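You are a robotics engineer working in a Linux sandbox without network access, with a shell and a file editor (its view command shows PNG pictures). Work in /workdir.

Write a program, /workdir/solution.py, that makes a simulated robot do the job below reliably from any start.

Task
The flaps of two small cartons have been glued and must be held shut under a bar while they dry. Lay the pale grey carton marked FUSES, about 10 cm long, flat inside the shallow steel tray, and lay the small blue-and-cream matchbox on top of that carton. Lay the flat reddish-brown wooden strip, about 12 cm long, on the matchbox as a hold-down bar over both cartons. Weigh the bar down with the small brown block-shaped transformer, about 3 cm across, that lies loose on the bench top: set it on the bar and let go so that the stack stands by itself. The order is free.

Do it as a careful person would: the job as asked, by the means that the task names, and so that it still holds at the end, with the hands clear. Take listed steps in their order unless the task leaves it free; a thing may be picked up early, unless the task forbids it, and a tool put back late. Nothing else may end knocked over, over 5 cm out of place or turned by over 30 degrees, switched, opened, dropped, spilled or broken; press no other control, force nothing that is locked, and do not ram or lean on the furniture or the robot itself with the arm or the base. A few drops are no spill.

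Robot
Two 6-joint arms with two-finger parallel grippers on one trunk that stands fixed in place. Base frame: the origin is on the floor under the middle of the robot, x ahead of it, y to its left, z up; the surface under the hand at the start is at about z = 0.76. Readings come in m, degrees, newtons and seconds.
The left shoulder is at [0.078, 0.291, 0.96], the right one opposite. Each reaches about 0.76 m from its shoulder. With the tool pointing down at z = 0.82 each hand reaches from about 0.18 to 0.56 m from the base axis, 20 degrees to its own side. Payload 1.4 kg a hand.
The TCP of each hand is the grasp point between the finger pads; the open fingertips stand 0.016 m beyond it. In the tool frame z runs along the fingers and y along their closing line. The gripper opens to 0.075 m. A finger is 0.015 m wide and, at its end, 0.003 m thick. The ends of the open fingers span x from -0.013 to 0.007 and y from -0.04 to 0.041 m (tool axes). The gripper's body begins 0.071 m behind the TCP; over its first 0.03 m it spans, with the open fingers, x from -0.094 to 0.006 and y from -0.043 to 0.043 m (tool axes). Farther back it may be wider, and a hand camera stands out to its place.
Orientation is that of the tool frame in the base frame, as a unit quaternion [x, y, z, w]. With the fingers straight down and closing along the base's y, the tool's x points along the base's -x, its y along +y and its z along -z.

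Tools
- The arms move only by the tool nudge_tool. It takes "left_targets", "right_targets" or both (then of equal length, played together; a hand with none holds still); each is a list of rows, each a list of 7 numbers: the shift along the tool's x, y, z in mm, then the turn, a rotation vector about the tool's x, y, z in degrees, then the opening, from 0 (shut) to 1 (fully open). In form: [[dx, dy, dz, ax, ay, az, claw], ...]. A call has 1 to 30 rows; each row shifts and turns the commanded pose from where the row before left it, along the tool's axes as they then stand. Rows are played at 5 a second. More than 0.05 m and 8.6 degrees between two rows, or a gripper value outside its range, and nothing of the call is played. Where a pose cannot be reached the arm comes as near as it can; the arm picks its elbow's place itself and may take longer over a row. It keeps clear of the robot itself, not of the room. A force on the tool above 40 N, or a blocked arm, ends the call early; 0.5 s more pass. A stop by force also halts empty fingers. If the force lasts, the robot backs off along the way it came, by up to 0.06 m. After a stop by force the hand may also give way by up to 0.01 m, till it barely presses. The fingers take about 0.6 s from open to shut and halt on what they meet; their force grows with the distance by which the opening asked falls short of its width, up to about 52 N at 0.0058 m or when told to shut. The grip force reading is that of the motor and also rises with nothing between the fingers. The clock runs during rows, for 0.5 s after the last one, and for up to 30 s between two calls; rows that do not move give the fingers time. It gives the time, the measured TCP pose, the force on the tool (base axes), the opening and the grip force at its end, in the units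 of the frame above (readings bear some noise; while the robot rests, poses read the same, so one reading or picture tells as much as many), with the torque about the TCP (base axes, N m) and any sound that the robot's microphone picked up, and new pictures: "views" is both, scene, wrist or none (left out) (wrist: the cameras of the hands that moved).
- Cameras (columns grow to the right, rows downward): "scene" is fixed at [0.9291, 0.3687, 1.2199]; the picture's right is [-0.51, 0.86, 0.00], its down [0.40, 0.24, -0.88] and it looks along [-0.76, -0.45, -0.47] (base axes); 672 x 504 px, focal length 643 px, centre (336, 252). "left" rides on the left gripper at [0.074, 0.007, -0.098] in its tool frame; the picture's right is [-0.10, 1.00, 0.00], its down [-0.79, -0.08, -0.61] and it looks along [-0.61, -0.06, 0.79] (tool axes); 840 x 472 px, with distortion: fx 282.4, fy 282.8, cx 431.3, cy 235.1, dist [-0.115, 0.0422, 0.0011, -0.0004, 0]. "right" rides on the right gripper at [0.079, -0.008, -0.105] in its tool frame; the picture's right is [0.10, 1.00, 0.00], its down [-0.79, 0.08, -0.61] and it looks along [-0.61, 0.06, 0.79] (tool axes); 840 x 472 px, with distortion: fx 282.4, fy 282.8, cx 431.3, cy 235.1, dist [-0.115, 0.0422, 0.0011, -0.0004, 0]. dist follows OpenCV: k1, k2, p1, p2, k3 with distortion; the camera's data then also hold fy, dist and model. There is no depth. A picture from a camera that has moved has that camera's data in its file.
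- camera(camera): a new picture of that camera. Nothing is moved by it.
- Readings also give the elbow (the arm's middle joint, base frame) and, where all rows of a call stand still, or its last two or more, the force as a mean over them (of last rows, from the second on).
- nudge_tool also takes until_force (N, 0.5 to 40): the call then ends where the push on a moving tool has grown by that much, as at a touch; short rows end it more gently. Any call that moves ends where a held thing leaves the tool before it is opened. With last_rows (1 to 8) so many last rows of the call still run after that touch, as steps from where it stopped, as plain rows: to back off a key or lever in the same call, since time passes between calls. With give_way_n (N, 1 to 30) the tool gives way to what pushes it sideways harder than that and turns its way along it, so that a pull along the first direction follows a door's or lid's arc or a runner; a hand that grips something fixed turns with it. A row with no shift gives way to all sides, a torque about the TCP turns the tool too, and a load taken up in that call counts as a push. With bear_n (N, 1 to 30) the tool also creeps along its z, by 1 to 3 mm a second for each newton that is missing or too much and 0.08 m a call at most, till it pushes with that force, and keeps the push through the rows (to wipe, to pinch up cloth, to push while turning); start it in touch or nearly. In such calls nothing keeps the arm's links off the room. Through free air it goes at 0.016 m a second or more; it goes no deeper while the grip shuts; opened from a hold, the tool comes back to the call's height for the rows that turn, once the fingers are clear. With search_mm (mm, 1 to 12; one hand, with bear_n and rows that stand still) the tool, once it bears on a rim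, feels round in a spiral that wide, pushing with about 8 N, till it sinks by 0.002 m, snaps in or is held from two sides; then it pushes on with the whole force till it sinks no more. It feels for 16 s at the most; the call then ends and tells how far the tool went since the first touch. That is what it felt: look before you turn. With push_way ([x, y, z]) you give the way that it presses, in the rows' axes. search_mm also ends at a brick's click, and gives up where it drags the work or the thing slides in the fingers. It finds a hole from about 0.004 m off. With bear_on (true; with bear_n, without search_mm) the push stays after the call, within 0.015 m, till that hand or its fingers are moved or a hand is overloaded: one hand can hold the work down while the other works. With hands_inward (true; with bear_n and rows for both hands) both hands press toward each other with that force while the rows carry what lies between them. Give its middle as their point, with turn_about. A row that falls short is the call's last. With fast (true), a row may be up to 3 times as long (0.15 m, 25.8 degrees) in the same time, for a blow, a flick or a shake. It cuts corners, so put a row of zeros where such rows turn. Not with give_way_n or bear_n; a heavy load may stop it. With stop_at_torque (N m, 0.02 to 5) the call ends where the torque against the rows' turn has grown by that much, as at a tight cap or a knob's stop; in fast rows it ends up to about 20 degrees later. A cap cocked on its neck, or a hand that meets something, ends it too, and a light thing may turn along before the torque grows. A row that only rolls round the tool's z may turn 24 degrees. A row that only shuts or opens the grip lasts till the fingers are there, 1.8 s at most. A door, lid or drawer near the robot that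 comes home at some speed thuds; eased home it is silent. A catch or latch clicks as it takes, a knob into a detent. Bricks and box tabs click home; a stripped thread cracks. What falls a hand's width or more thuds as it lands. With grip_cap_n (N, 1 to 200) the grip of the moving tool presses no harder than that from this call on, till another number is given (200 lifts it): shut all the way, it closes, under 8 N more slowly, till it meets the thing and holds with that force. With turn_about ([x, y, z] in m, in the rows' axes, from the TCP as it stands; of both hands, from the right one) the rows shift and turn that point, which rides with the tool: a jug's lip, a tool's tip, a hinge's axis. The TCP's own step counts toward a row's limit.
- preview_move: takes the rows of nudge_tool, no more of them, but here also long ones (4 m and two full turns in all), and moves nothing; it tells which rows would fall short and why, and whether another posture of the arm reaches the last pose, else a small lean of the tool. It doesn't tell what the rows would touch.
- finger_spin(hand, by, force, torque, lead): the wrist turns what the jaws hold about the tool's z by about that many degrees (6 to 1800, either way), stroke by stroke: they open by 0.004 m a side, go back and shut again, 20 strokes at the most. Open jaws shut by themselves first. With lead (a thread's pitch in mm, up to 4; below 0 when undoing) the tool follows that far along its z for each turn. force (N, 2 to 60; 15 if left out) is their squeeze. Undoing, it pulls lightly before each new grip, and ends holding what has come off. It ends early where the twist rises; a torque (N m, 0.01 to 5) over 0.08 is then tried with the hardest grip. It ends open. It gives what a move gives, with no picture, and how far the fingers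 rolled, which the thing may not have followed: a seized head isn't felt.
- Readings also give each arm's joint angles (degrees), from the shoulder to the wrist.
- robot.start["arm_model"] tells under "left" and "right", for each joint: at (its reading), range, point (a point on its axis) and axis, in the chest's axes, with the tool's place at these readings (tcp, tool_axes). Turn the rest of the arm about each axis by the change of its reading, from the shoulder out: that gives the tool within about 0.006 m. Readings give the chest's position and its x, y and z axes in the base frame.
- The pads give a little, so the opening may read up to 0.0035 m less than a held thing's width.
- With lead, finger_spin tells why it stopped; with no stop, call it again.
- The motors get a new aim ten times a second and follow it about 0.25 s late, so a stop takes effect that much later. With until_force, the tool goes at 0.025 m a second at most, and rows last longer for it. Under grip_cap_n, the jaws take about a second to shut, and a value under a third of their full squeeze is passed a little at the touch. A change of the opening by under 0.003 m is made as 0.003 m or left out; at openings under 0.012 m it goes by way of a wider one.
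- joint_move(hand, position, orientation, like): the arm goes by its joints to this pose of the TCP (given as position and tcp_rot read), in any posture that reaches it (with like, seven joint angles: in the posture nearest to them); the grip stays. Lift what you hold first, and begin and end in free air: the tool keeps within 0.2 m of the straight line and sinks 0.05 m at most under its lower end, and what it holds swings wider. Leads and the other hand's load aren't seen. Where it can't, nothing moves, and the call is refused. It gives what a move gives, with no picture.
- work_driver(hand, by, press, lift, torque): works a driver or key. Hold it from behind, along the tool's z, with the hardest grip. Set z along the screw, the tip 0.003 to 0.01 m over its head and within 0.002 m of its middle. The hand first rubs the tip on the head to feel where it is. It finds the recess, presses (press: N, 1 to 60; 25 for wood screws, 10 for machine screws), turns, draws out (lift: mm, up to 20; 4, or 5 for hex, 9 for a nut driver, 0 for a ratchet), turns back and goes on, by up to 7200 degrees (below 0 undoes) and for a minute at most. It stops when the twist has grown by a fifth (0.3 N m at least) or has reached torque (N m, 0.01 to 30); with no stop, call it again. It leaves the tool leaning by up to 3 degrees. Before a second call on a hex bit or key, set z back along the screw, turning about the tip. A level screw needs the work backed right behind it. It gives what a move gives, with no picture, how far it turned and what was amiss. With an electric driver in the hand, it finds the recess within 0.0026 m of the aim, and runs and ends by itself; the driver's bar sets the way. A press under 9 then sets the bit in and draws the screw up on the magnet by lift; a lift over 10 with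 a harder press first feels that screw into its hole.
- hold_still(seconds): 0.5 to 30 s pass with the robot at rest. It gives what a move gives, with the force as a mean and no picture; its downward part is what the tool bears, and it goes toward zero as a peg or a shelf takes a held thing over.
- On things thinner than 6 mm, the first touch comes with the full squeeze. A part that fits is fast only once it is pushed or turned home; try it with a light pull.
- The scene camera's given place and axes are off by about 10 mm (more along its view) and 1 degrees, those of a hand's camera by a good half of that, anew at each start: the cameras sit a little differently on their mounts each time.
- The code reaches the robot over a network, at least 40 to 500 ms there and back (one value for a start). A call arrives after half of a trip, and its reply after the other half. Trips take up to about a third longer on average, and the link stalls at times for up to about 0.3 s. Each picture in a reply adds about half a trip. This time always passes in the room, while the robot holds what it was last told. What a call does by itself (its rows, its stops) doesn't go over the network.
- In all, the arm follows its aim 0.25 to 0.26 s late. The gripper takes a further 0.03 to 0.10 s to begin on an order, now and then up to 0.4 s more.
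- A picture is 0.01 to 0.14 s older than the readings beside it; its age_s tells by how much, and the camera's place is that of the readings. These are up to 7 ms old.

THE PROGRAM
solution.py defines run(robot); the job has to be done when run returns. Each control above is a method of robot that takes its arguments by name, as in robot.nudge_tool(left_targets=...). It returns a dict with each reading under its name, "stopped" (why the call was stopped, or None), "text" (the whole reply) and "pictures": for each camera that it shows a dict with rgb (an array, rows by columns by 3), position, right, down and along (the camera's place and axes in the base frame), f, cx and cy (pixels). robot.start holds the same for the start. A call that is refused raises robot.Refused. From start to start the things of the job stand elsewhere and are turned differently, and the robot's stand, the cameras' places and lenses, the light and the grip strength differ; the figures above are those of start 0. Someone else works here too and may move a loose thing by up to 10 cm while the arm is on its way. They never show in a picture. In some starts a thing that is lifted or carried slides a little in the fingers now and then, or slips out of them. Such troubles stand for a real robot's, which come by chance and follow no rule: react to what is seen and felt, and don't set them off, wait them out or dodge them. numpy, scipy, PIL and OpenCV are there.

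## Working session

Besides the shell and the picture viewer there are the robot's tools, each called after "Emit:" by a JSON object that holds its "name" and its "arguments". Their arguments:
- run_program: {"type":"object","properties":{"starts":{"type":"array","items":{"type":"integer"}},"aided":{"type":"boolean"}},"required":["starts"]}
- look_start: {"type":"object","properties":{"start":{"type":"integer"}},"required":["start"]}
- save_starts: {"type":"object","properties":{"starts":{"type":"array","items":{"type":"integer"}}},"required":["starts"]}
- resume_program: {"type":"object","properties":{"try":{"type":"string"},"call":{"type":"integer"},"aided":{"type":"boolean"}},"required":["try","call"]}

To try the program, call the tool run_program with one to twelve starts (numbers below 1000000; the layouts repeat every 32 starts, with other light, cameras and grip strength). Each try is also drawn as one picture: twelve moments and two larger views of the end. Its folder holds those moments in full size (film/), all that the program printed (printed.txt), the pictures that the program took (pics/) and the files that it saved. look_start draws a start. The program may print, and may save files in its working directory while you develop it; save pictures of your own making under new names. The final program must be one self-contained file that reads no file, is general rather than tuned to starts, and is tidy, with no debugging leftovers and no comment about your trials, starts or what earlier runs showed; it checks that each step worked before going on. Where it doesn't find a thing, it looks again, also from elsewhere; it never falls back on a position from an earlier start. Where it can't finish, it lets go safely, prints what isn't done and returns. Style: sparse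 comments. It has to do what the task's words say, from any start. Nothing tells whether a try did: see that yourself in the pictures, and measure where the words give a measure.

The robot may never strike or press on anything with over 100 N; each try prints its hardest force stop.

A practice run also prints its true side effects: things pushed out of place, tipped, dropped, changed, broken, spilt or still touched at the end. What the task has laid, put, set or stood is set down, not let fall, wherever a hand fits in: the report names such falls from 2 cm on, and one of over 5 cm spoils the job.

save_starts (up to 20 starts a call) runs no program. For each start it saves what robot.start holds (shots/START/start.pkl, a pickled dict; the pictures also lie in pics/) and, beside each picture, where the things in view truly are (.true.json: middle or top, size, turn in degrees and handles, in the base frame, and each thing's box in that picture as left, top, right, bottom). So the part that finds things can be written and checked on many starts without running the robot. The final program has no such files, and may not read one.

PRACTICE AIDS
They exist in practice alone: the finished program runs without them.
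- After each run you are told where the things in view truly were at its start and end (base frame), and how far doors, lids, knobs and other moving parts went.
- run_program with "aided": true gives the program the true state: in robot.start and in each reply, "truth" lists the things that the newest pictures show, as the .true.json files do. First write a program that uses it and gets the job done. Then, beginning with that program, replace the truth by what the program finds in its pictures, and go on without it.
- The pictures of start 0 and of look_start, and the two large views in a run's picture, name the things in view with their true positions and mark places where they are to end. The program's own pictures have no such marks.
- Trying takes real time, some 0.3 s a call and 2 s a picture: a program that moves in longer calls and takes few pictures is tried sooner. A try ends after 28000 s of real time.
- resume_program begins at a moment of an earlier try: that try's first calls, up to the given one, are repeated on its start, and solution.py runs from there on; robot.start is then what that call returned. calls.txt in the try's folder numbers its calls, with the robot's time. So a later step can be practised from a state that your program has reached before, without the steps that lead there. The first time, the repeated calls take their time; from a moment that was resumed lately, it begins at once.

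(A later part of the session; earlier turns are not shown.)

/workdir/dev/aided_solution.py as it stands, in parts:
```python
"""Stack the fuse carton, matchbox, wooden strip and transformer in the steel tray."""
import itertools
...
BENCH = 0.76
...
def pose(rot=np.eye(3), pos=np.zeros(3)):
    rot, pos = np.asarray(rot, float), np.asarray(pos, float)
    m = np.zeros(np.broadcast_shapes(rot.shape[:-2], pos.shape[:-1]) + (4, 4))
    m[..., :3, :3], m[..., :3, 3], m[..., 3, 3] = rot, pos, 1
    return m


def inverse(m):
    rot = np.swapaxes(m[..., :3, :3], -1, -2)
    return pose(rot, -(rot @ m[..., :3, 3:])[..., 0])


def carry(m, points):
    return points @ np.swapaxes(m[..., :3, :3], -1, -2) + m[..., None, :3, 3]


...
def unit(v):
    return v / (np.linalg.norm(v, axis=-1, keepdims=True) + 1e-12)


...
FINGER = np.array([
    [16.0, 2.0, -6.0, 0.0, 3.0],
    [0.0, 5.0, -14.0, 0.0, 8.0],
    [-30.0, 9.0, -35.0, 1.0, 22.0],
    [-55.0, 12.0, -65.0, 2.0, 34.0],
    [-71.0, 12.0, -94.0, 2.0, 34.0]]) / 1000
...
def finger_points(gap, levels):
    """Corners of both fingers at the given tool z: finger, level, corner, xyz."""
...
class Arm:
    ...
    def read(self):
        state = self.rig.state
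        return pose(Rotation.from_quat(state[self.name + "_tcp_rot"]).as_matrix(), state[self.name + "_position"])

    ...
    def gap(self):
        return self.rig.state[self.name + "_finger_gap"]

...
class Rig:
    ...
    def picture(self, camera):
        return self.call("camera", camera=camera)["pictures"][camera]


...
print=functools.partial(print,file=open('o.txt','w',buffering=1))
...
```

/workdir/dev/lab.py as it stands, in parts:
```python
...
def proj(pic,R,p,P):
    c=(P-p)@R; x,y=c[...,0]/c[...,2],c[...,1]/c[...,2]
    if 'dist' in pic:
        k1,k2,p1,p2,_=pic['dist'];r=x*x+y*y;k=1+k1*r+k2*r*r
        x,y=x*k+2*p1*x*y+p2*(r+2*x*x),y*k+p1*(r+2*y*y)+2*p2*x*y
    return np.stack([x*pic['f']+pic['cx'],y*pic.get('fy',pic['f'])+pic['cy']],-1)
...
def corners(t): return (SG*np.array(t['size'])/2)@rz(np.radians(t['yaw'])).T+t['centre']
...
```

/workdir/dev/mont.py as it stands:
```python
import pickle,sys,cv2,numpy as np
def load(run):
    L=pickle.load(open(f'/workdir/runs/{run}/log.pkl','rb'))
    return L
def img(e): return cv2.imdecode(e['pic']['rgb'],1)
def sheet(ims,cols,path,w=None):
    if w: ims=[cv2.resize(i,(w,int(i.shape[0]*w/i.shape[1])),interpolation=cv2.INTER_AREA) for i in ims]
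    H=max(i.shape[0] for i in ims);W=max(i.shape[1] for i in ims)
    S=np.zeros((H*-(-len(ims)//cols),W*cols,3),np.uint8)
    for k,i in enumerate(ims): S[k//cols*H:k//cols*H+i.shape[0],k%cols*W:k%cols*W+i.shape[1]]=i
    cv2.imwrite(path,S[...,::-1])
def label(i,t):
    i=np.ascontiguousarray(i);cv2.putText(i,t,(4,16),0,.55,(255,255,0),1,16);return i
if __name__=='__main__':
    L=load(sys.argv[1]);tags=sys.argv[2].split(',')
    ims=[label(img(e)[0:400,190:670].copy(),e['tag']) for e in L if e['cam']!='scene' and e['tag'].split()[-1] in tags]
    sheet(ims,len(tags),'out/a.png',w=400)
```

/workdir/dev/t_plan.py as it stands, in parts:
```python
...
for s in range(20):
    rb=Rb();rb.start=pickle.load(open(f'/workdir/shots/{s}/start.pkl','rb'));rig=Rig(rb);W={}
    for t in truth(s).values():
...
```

View /workdir/out/a.png

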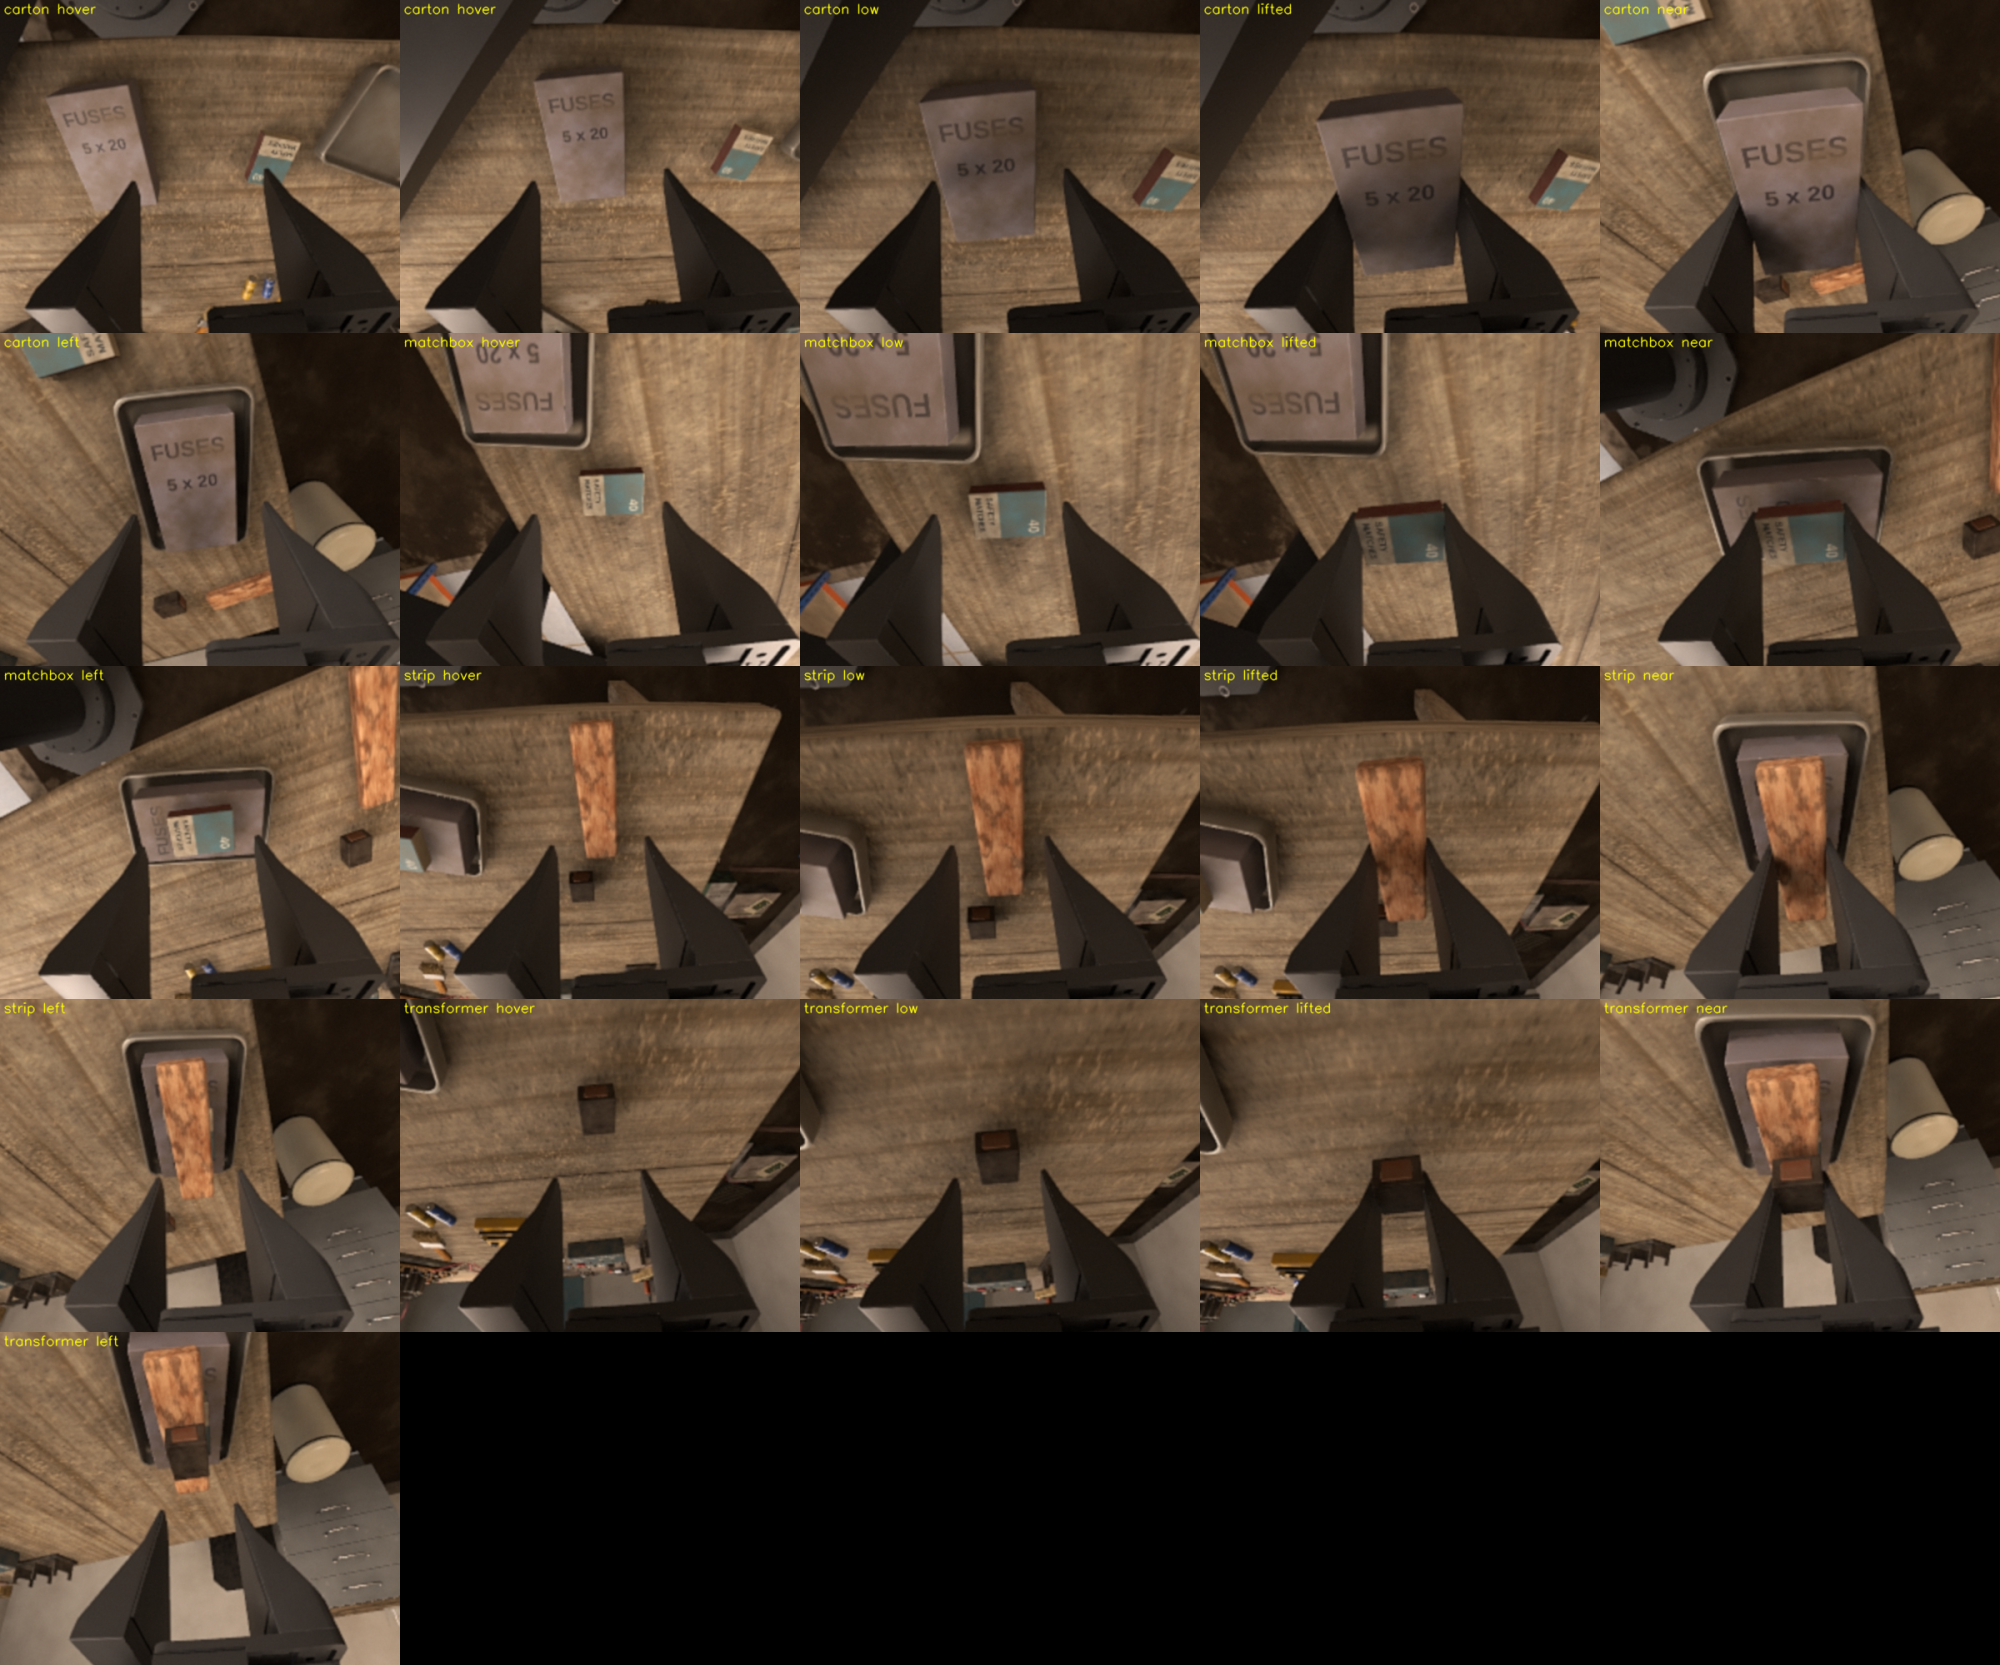

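```bash
cd /workdir && cat > dev/crops.py <<'E'
import sys;sys.path.insert(0,'dev')
from mont import *
import glob
name,tag,cam=sys.argv[1:4];ims=[]
for run in sorted(glob.glob('runs/00[36]_*')):
    for e in load(run[5:]):
        if e['tag']==tag and (e['cam']=='scene')==(cam=='scene'):
            t=[t for t in e['truth'] if t['name']==name and 'box' in t]
            if not t: continue
            l,u,r,b=t[0]['box'];c=np.array([l+r,u+b])/2;s=max(r-l,b-u)*.65+4
            M=np.array([[150/s,0,150-c[0]*150/s],[0,150/s,150-c[1]*150/s]])
            ims.append(label(cv2.warpAffine(img(e),M,(300,300),flags=cv2.INTER_CUBIC),run[9:]));break
sheet(ims,6,sys.argv[4])
E
python dev/crops.py 'parts tray' survey wrist out/a.png; python dev/crops.py 'parts tray' survey scene out/b.png;python dev/crops.py 'small transformer' 'transformer low' wrist out/c.png; python -c "
import cv2,numpy as np
cv2.imwrite('out/a.png',np.vstack([cv2.imread('out/%s.png'%k) for k in 'abc']))"
```

```text
Traceback (most recent call last):
  File "/workdir/dev/crops.py", line 13, in <module>
    sheet(ims,6,sys.argv[4])
    ~~~~~^^^^^^^^^^^^^^^^^^^
  File "/workdir/dev/mont.py", line 8, in sheet
    H=max(i.shape[0] for i in ims);W=max(i.shape[1] for i in ims)
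ValueError: max() iterable argument is empty
Traceback (most recent call last):
  File "/workdir/dev/crops.py", line 13, in <module>
    sheet(ims,6,sys.argv[4])
    ~~~~~^^^^^^^^^^^^^^^^^^^
  File "/workdir/dev/mont.py", line 8, in sheet
    H=max(i.shape[0] for i in ims);W=max(i.shape[1] for i in ims)
ValueError: max() iterable argument is empty
Traceback (most recent call last):
  File "/workdir/dev/crops.py", line 13, in <module>
    sheet(ims,6,sys.argv[4])
    ~~~~~^^^^^^^^^^^^^^^^^^^
  File "/workdir/dev/mont.py", line 8, in sheet
    H=max(i.shape[0] for i in ims);W=max(i.shape[1] for i in ims)
ValueError: max() iterable argument is empty
[ WARN:0@0.116] global loadsave.cpp:275 findDecoder imread_('out/b.png'): can't open/read file: check file path/integrity
[ WARN:0@0.116] global loadsave.cpp:275 findDecoder imread_('out/c.png'): can't open/read file: check file path/integrity
Traceback (most recent call last):
  File "<string>", line 3, in <module>
    cv2.imwrite('out/a.png',np.vstack([cv2.imread('out/%s.png'%k) for k in 'abc']))
                            ~~~~~~~~~^^^^^^^^^^^^^^^^^^^^^^^^^^^^^^^^^^^^^^^^^^^^^
ValueError: all the input arrays must have same number of dimensions, but the array at index 0 has 3 dimension(s) and the array at index 1 has 2 dimension(s)
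```

View /workdir/out/a.png

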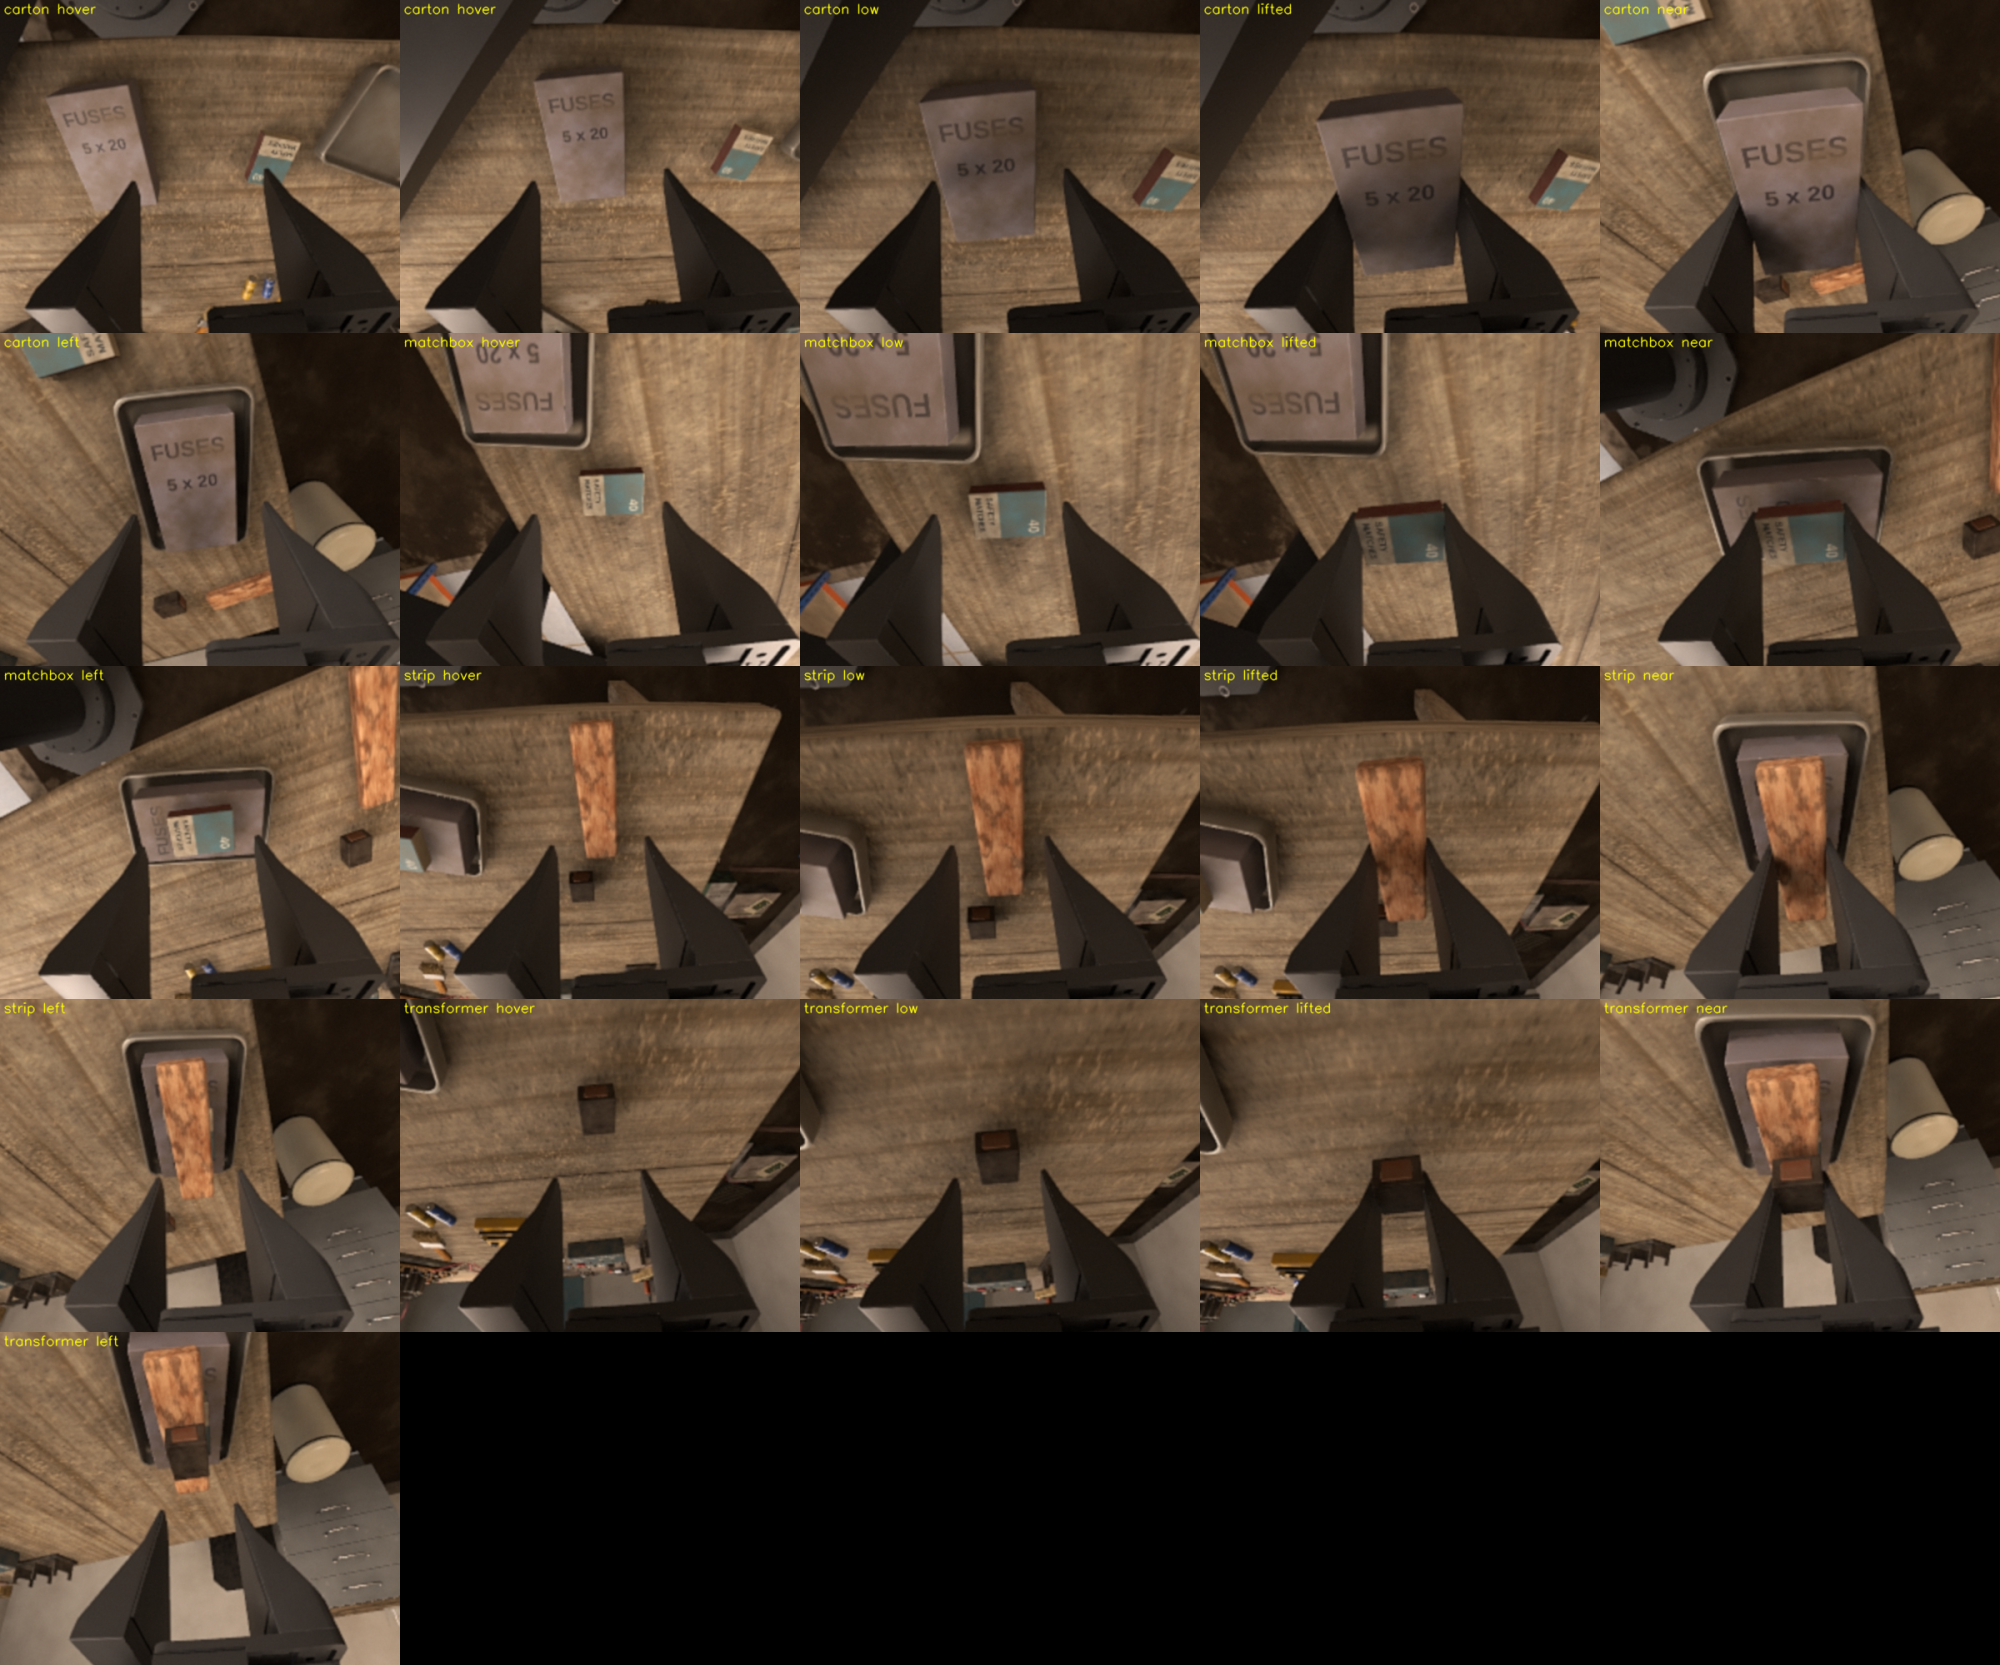

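```bash
cd /workdir && python -c "
import sys;sys.path.insert(0,'dev')
from mont import *
L=load('006_start2');e=L[1];print(e['truth'][:2]);print({k:v for k,v in e['pic'].items() if k!='rgb'})
"; ls runs/006_start2/pics | head; ls runs/006_start2/pics | wc -l
```

```text
[{'name': 'fuse box', 'centre': [0.287, -0.076, 0.775], 'size': [0.06, 0.105, 0.03], 'yaw': 49.0, 'tilt': 0, 'foot_top_z': [0.76, 0.79]}, {'name': 'parts tray', 'centre': [0.425, 0.064, 0.77], 'size': [0.13, 0.09, 0.02], 'yaw': 26.0, 'tilt': 0, 'foot_top_z': [0.76, 0.78]}]
{'position': array([0.2753, 0.0946, 1.0988]), 'right': array([0.7687, 0.6395, 0.0082]), 'down': array([ 0.464 , -0.5664,  0.6811]), 'along': array([ 0.4402, -0.5198, -0.7322]), 'f': 282.4, 'cx': 431.3, 'cy': 235.1, 'fy': 282.8, 'dist': array([-0.115 ,  0.0422,  0.0011, -0.0004,  0.    ]), 'model': 'radial', 'age_s': 0.029}
000_left.json
000_left.png
000_right.json
000_right.png
000_scene.json
000_scene.png
002_right.json
002_right.png
005_left.json
005_left.png
132
```

```bash
cd /workdir && cat > dev/crops.py <<'E'
import sys;sys.path.insert(0,'dev')
from mont import *
from lab import proj,corners
import glob
name,tag,cam=sys.argv[1:4];ims=[]
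for run in sorted(glob.glob('runs/00[36]_*')):
    for e in load(run[5:]):
        if e['tag']==tag and (e['cam']=='scene')==(cam=='scene'):
            t=[t for t in e['truth'] if t['name']==name]
            if not t: continue
            p=e['pic'];uv=proj(p,np.array([p['right'],p['down'],p['along']]).T,p['position'],corners(t[0]))
            c=(uv.min(0)+uv.max(0))/2;s=(uv.max(0)-uv.min(0)).max()*.65+10
            M=np.array([[130/s,0,130-c[0]*130/s],[0,130/s,130-c[1]*130/s]])
            ims.append(label(cv2.warpAffine(img(e),M,(260,260),flags=cv2.INTER_CUBIC),run[9:]));break
sheet(ims,6,sys.argv[4])
E
python dev/crops.py 'parts tray' survey wrist out/a.png; python dev/crops.py 'parts tray' survey scene out/b.png;python dev/crops.py 'small transformer' 'transformer low' wrist out/c.png; python -c "
import cv2,numpy as np
cv2.imwrite('out/d.png',np.vstack([cv2.imread('out/%s.png'%k) for k in 'abc']))"
```

```text
(no output)
```

View /workdir/out/d.png

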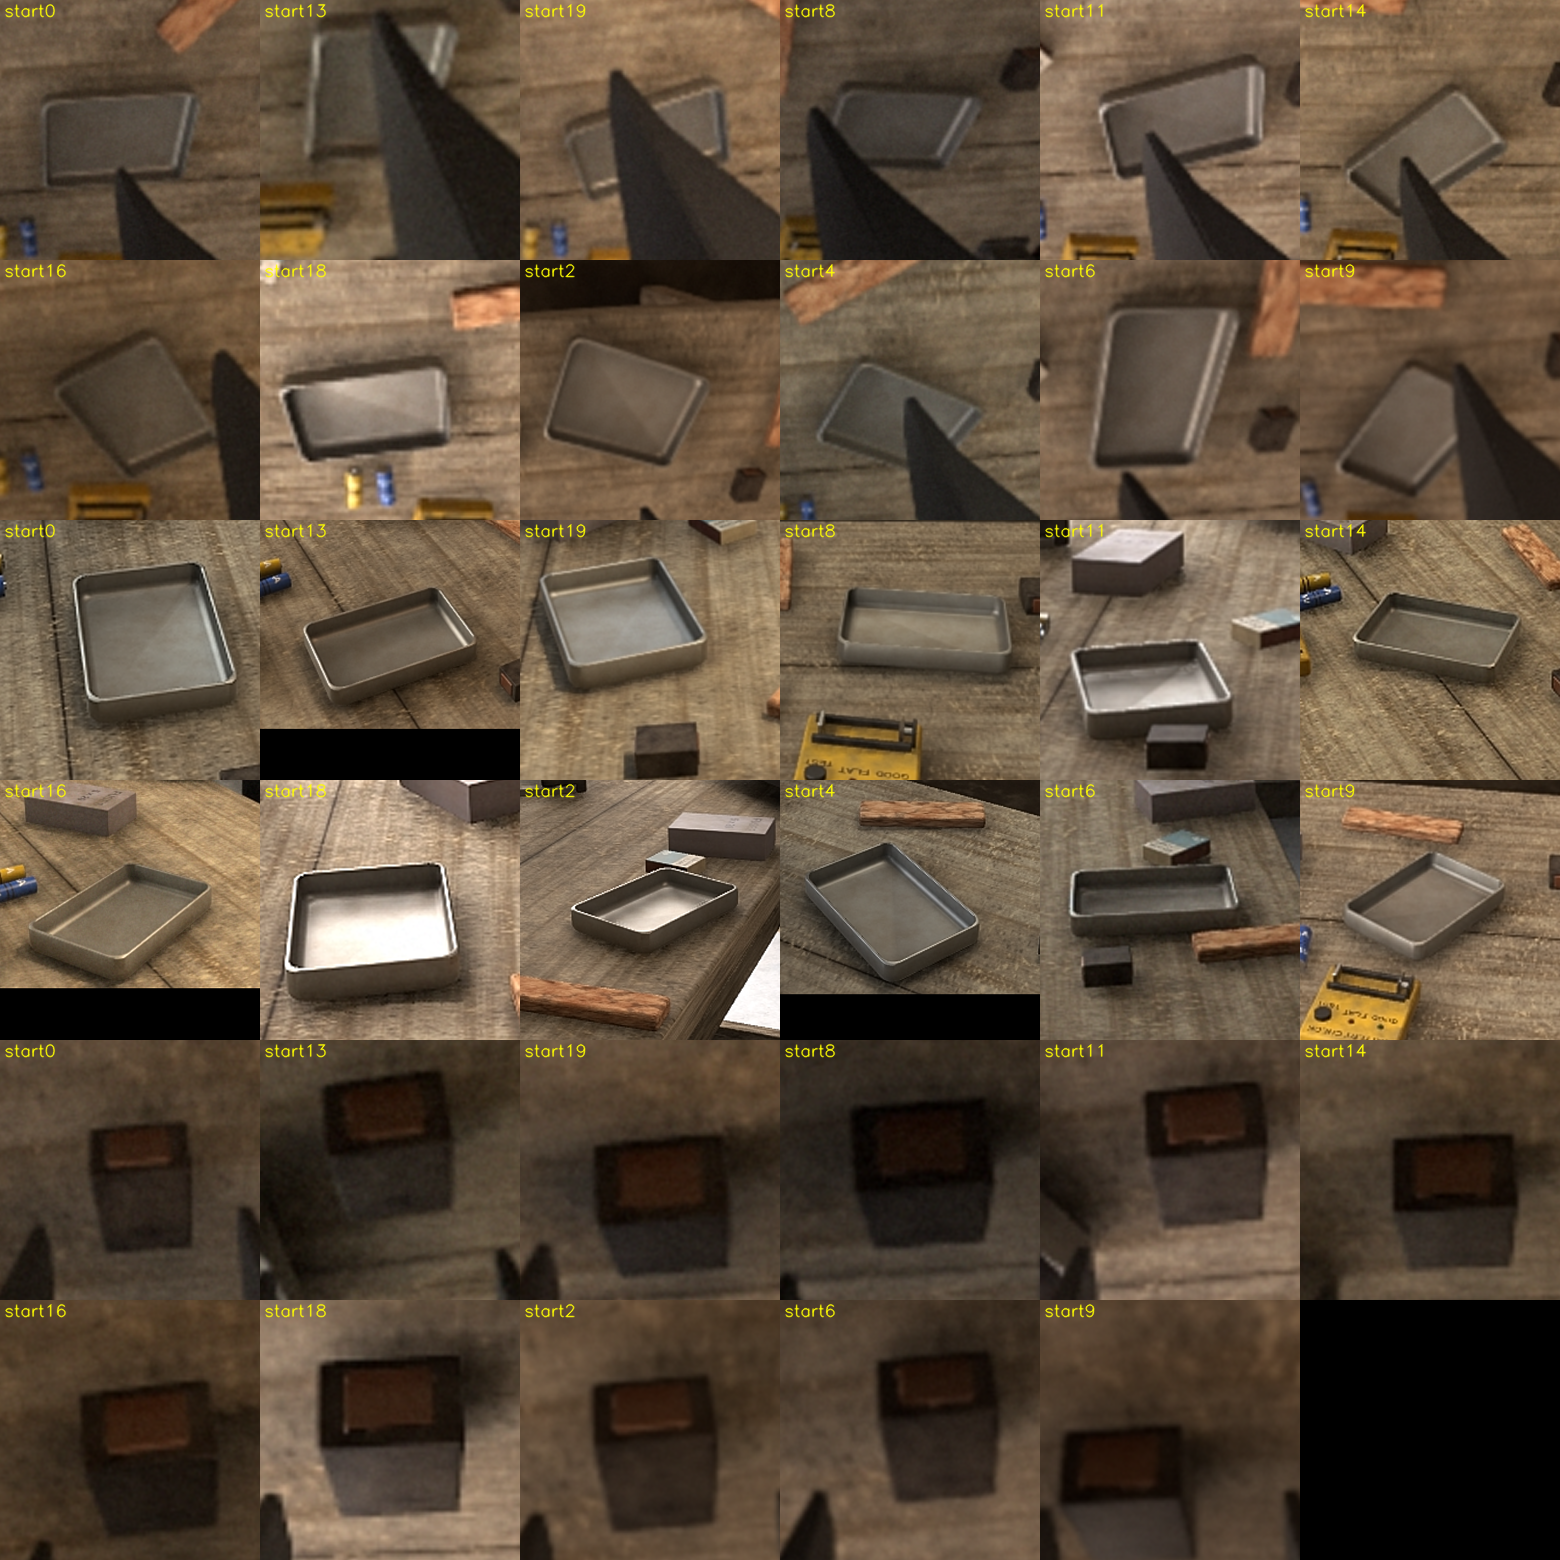

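```bash
cd /workdir && python - <<'E'
import sys;sys.path.insert(0,'dev')
from mont import *
import glob
np.set_printoptions(precision=2,suppress=True,linewidth=170)
# bench colour per picture: how steady is it within a start?
for run in ['006_start2','006_start14','003_start13']:
    out={}
    for e in load(run):
        if e['tag'].split()[-1] not in('hover','survey','left','over'): continue
        l=np.log(img(e)[::6,::6].reshape(-1,3)+6.);f=np.c_[l.mean(1),l[:,0]-l[:,1],(l[:,0]+l[:,1])/2-l[:,2]]
        m=f[(f[:,0]>4.0)&(f[:,2]>.2)];c=np.median(m,0)
        for _ in range(5):
            w=np.exp(-.5*(((f-c)/[.3,.03,.05])**2).sum(1));c=w@f/w.sum()
        out.setdefault(e['cam'],[]).append(c)
    for k,v in out.items(): v=np.array(v);print(run,k,len(v),v.mean(0),v.std(0).round(3).tolist(),v.min(0),v.max(0))
ims=[]
for run in ['006_start2','006_start14','003_start13','006_start18']:
    L=load(run);e=L[0];ims.append(label(img(e)[150:472,200:680].copy(),e['cam']+str(e['gap'])))
for k in sorted(glob.glob('runs/002_start0/pics/*_right.png'))[:4]: ims.append(label(cv2.imread(k)[150:472,200:680,::-1].copy(),k[-16:]))
sheet(ims,4,'out/a.png');print(sorted(glob.glob('runs/002_start0/pics/*.png')))
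E
```

```text
006_start2 left 14 [4.69 0.22 0.39] [0.073, 0.02, 0.04] [4.54 0.15 0.25] [4.82 0.23 0.41]
006_start2 scene 14 [4.79 0.15 0.26] [0.008, 0.001, 0.003] [4.77 0.14 0.25] [4.8  0.15 0.26]
006_start14 left 13 [4.78 0.19 0.36] [0.08, 0.006, 0.012] [4.6  0.18 0.34] [4.88 0.2  0.38]
006_start14 scene 13 [4.7  0.13 0.29] [0.034, 0.004, 0.012] [4.64 0.12 0.27] [4.76 0.14 0.31]
003_start13 left 4 [4.6  0.16 0.32] [0.095, 0.011, 0.023] [4.44 0.15 0.29] [4.7  0.17 0.35]
003_start13 scene 13 [4.58 0.17 0.32] [0.034, 0.003, 0.008] [4.51 0.17 0.31] [4.63 0.18 0.34]
003_start13 right 9 [4.64 0.16 0.36] [0.045, 0.006, 0.01] [4.55 0.15 0.33] [4.72 0.17 0.37]
['runs/002_start0/pics/000_left.png', 'runs/002_start0/pics/000_right.png', 'runs/002_start0/pics/000_scene.png', 'runs/002_start0/pics/003_right.png', 'runs/002_start0/pics/003_scene.png', 'runs/002_start0/pics/072_right.png', 'runs/002_start0/pics/073_right.png', 'runs/002_start0/pics/074_right.png', 'runs/002_start0/pics/075_right.png', 'runs/002_start0/pics/076_right.png', 'runs/002_start0/pics/078_right.png', 'runs/002_start0/pics/079_right.png']
```

View /workdir/out/a.png

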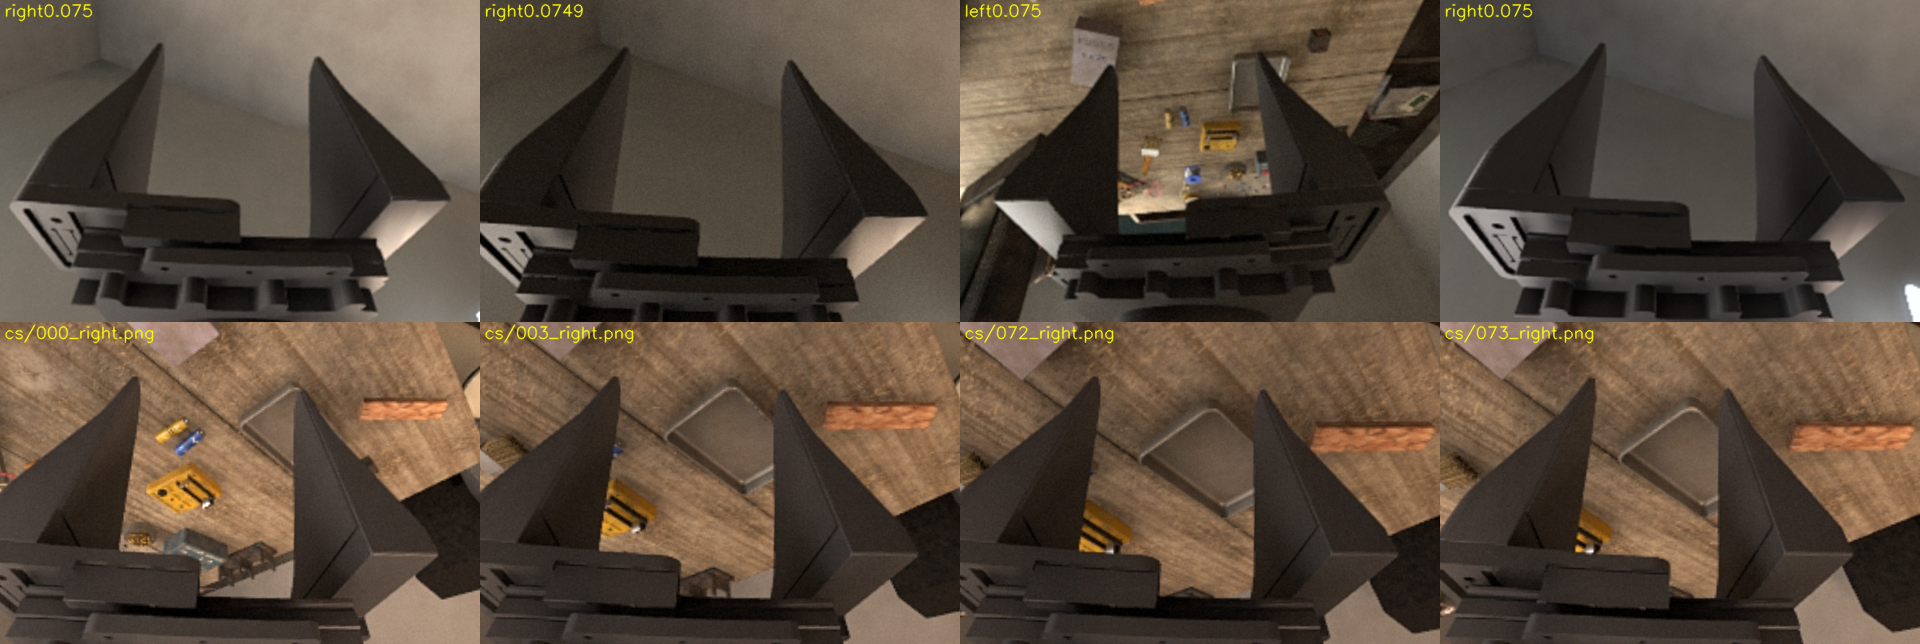

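```bash
cd /workdir && cat > src/c_see.py <<'E'
# ---------------------------------------------------------------- pictures

# Colours as log brightness, red over green and yellow over blue, all against the bench: share, mean, spread.
COLOURS = {
    "bench": [(0.55, 0.0, 0.0, 0.0, 0.22, 0.025, 0.04), (0.15, -0.5, 0.01, 0.01, 0.3, 0.035, 0.06)],
    "other": [(0.1, -0.3, 0.0, -0.05, 0.8, 0.15, 0.25)],
    "tray": [(0.06, -0.1, -0.06, -0.12, 0.35, 0.025, 0.05)],
    "carton": [(0.05, 0.2, -0.04, -0.19, 0.3, 0.025, 0.05), (0.02, -0.5, -0.01, -0.12, 0.3, 0.025, 0.05)],
    "matchbox": [(0.02, 0.1, -0.28, -0.32, 0.3, 0.09, 0.08), (0.01, 0.4, -0.07, -0.11, 0.2, 0.025, 0.04)],
    "strip": [(0.05, 0.05, 0.2, 0.22, 0.3, 0.06, 0.08)],
    "transformer": [(0.05, -0.8, 0.0, -0.06, 0.35, 0.06, 0.08)]}
GRAIN = np.array([0.16, 0.035, 0.05], np.float32)
WORK_MIDDLE = np.array([0.5, -0.08, BENCH])


def blur(image, sigma):
    return cv2.GaussianBlur(image, (0, 0), sigma)


def look_up(image, pixels):
    flat = pixels.reshape(-1, 2).astype(np.float32)
    rows = np.resize(flat, (len(flat) // 1024 + 1, 1024, 2))
    values = cv2.remap(image, rows, None, cv2.INTER_LINEAR).reshape(rows.size // 2, -1)
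    return values[:len(flat)].reshape(*pixels.shape[:-1], -1)


class View:
    """A picture with its lens and the maps that things are matched against."""

    def __init__(self, picture):
        self.stated = pose(np.array([picture["right"], picture["down"], picture["along"]]).T, picture["position"])
        self.focal = np.array([picture["f"], picture.get("fy", picture["f"])], np.float32)
        self.centre = np.array([picture["cx"], picture["cy"]], np.float32)
        self.bend = [float(k) for k in picture.get("dist", np.zeros(4))[:4]]
        r, g, b = np.moveaxis(np.log(np.asarray(picture["rgb"], np.float32)[..., :3] + 6), -1, 0)
        self.colour = np.dstack([(r + g + b) / 3, blur(r - g, 0.8), blur((r + g) / 2 - b, 0.8)])
        self.free = np.ones(r.shape, np.float32)
        self.shares = self.ridges = None

    def project(self, points):
        """Pixels of points given in the camera's frame."""
        depth = np.maximum(points[..., 2], 0.01)
        x, y = points[..., 0] / depth, points[..., 1] / depth
        k1, k2, p1, p2 = self.bend
        r = np.minimum(x * x + y * y, 4)
        k = 1 + r * (k1 + k2 * r) + 2 * (p1 * y + p2 * x)
        return np.stack([x * k + p2 * r, y * k + p1 * r], -1) * self.focal + self.centre

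    def cover(self, points, margin, mask=None):
        """Blank out the convex body with these corners."""
        mask = self.free if mask is None else mask
        a, b = np.triu_indices(len(points), 1)
        between = points[a] + np.linspace(0, 1, 4)[:, None, None] * (points[b] - points[a])
        hull = cv2.convexHull(self.project(between.reshape(-1, 3)).round().astype(np.int32))
        cv2.fillConvexPoly(mask, hull, 0)
        cv2.polylines(mask, [hull], True, 0, int(2 * margin + 1))

    def bench_colour(self, camera):
        """The commonest colour where the bench should be, and the share of the picture that has it."""
        rows, columns = np.mgrid[4:self.free.shape[0]:8, 4:self.free.shape[1]:8].reshape(2, -1)
        rays = np.c_[(np.c_[columns, rows] - self.centre) / self.focal, np.ones(len(rows))] @ camera[:3, :3].T
        spots = camera[:3, 3] + rays * ((BENCH - camera[2, 3]) / np.minimum(rays[:, 2], -1e-3))[:, None]
        on = (np.linalg.norm(spots - WORK_MIDDLE, axis=1) < 0.3) & (self.free[rows, columns] > 0)
        colours = self.colour[rows, columns][on]
        colours = colours[colours[:, 0] > 4.1]
        if len(colours) < 50:
            return np.array([4.7, 0.17, 0.33], np.float32), 0.0
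        near = np.exp(-0.5 * (((colours[::len(colours) // 60 + 1, None] - colours) / GRAIN) ** 2).sum(-1))
        weights = near[near.sum(1).argmax()]
        for _ in range(6):
            middle = weights @ colours / weights.sum()
            weights = np.exp(-0.5 * (((colours - middle) / (GRAIN * [2, 1, 1])) ** 2).sum(-1))
        return middle.astype(np.float32), weights.sum() / len(rows)

    def interpret(self, bench):
        """Work out each pixel's chance of being each thing, and the way its edge runs."""
        colour = blur(self.colour, 0.8) - bench
        likely = {}
        for name, blobs in COLOURS.items():
            likely[name] = 1e-12
            for share, *rest in blobs:
                mean, spread = np.float32(rest[:3]), np.float32(rest[3:])
                off = ((colour - mean) / spread) ** 2 @ np.ones(3, np.float32)
                likely[name] = likely[name] + np.float32(share / spread.prod()) * np.exp(-0.5 * np.minimum(off, 60))
        total = sum(likely.values())
        self.shares = {name: value / total for name, value in likely.items()}
        dx, dy = (cv2.Sobel(colour / GRAIN, -1, *order, scale=1 / 8) for order in ((1, 0), (0, 1)))
        xx, yy, xy = (blur((a * b) @ np.ones(3, np.float32), 1.0) for a, b in ((dx, dx), (dy, dy), (dx, dy)))
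        self.ridges = np.dstack([xx - yy, 2 * xy]) / (xx + yy + 0.25)[..., None]


def rails(rings, count, trim=0.0):
    """Samples along the lengthwise edges of a loft: point, half a step along, and both faces' normals."""
    along, across = np.diff(rings, axis=0), np.roll(rings, -1, 1) - rings
    normals = unit(np.cross(across[:-1] + across[1:], along + np.roll(along, -1, 1)))
    outward = rings + across / 2 - rings.mean(1, keepdims=True)
    normals *= np.sign((normals * outward[1:]).sum(-1, keepdims=True))
    shares = trim + (1 - 2 * trim) * (np.arange(count) + 0.5)[:, None, None, None] / count
    parts = np.broadcast_arrays(rings[:-1] + shares * along, along * (0.5 - trim) / count,
                                normals, np.roll(normals, 1, 1))
    return np.stack(parts, -2).reshape(-1, 4, 3)


def box_edges(size, spacing, corner):
    edges = []
    for axis, length in enumerate(size):
        rings = np.array([[[end, -1, -1], [end, 1, -1], [end, 1, 1], [end, -1, 1]] for end in (-1, 1)])
        trim = min(corner / length, 0.2)
        edges.append(rails(np.roll(rings, axis, -1) * np.array(size) / 2, max(1, round(length / spacing)), trim))
    return np.concatenate(edges)


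def finger_edges(gap):
    return np.concatenate([rails(rings, 3) for rings in finger_points(gap, FINGER[:4, 0])])


def facing(normals, points):
    """Cosines between the normals and the way to the camera."""
    return -(normals * unit(points)).sum(-1)


def edge_lines(view, edges, where, rounding=0.0):
    """The edges in view: their picks, pixels, half steps, outward normals, and pixels per step of the pose."""
    points = carry(where, edges[:, 0])
    along, first, second = np.moveaxis(edges[:, 1:] @ where[:3, :3].T, 1, 0)
    most, least = np.sort([facing(first, points), facing(second, points)], 0)[::-1]
    outward = unit(np.cross(along, points))
    outward *= np.sign((outward * (first + second)).sum(-1, keepdims=True))
    rim = least < 0.06
    points = points + rounding * (np.where(rim[:, None], outward, unit(first + second)) - first - second)
    pixels = view.project(points)
    steps = view.project(points + along) - pixels
    normals = unit(steps[:, ::-1] * [1, -1])
    normals *= np.sign((normals * (view.project(points + 0.001 * outward) - pixels)).sum(-1, keepdims=True))
    pull = np.stack([(normals * (view.project(points + 1e-4 * axis) - pixels)).sum(-1) / 1e-4
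                     for axis in where[:3, :3].T], -1)
    shown = (most > 0.06) & (points[:, 2] > 0.03) & (np.linalg.norm(steps, axis=1) > 1.0)
    return shown, rim, points, pixels, steps, normals, np.c_[pull, np.cross(edges[:, 0], pull)]


def edge_strength(view, pixels, steps, normals, reach, bright_line):
    """How strong an edge is at each half pixel to either side of where it is expected."""
    offsets = np.arange(-reach - 2, reach + 2.1, 0.5)
    grid = (pixels[:, None, None] + offsets[:, None, None] * normals[:, None, None]
            + np.linspace(-0.85, 0.85, 7)[:, None] * steps[:, None, None])
    profile = look_up(view.colour, grid).mean(2) / GRAIN
    step = (profile[:, 6:-2] - profile[:, 2:-6]) / 2
    line = profile[:, 4:-4, 0] - np.maximum(profile[:, 8:, 0], profile[:, :-8, 0])
    strength = np.linalg.norm(step, axis=-1) + bright_line[:, None] * np.maximum(line, 0)
    return offsets[4:-4], strength, step[..., 0]


def nearest_peaks(offsets, strength, expected, width):
    """Per edge the offset and strength of the peak that best suits the expected offset."""
    left, middle, right = strength[:, :-2], strength[:, 1:-1], strength[:, 2:]
    places = offsets[1:-1] + 0.25 * (right - left) / np.maximum(2 * middle - left - right, 1e-6)
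    merit = np.where((middle > left) & (middle >= right), middle, 0)
    best = (merit * np.exp(-0.5 * np.minimum(((places - expected[:, None]) / width) ** 2, 60))).argmax(1)
    rows = np.arange(len(best))
    return np.clip(places[rows, best], offsets[0], offsets[-1]), merit[rows, best]
E
cat > dev/base.py <<'E'
import sys,glob,pickle,time,os
sys.path.insert(0,'/workdir/dev')
for _f in sorted(glob.glob('/workdir/src/*.py')):
    exec(compile(open(_f).read(),_f,'exec'))
from mont import load,img,sheet,label
np.set_printoptions(precision=1,suppress=True,linewidth=170)
def pic_of(e): return dict(e['pic'],rgb=img(e))
def start_entries(s):
    d=pickle.load(open(f'/workdir/shots/{s}/start.pkl','rb'));o=[]
    for c in('scene','left','right'):
        a='left' if c=='scene' else c
        o.append(dict(cam=c,pic=d['pictures'][c],read=pose(Rotation.from_quat(d[a+'_tcp_rot']).as_matrix(),d[a+'_position']),gap=d[a+'_finger_gap']))
    return o
def draw_edges(im,view,edges,where,col,k=1,rounding=0,only=None):
    shown,rim,pts,px,st,nm,J=edge_lines(view,edges,where,rounding)
    if only=='rim': shown=shown&rim
    for p,s in zip(px[shown],st[shown]):
        cv2.line(im,tuple((((p-s*.7+.5)*k-.5)*16).astype(int)),tuple((((p+s*.7+.5)*k-.5)*16).astype(int)),col,1,16,4)
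E
cat > dev/t_fing0.py <<'E'
from base import *
ims=[]
for s in range(3):
  for e in start_entries(s)[1:]:
    v=View(e['pic']);M=inverse(e['read'])@v.stated
    if s==0: print(M[:3,3]*1e3)
    im=e['pic']['rgb'].copy();draw_edges(im,v,finger_edges(e['gap']),inverse(M),(0,255,0));ims.append(im[150:472,160:700])
sheet(ims,3,'out/a.png')
E
cd /workdir && python dev/t_fing0.py
```

```text
[ 73.2   8.3 -97.7]
[  78.3   -7.9 -105.2]
```

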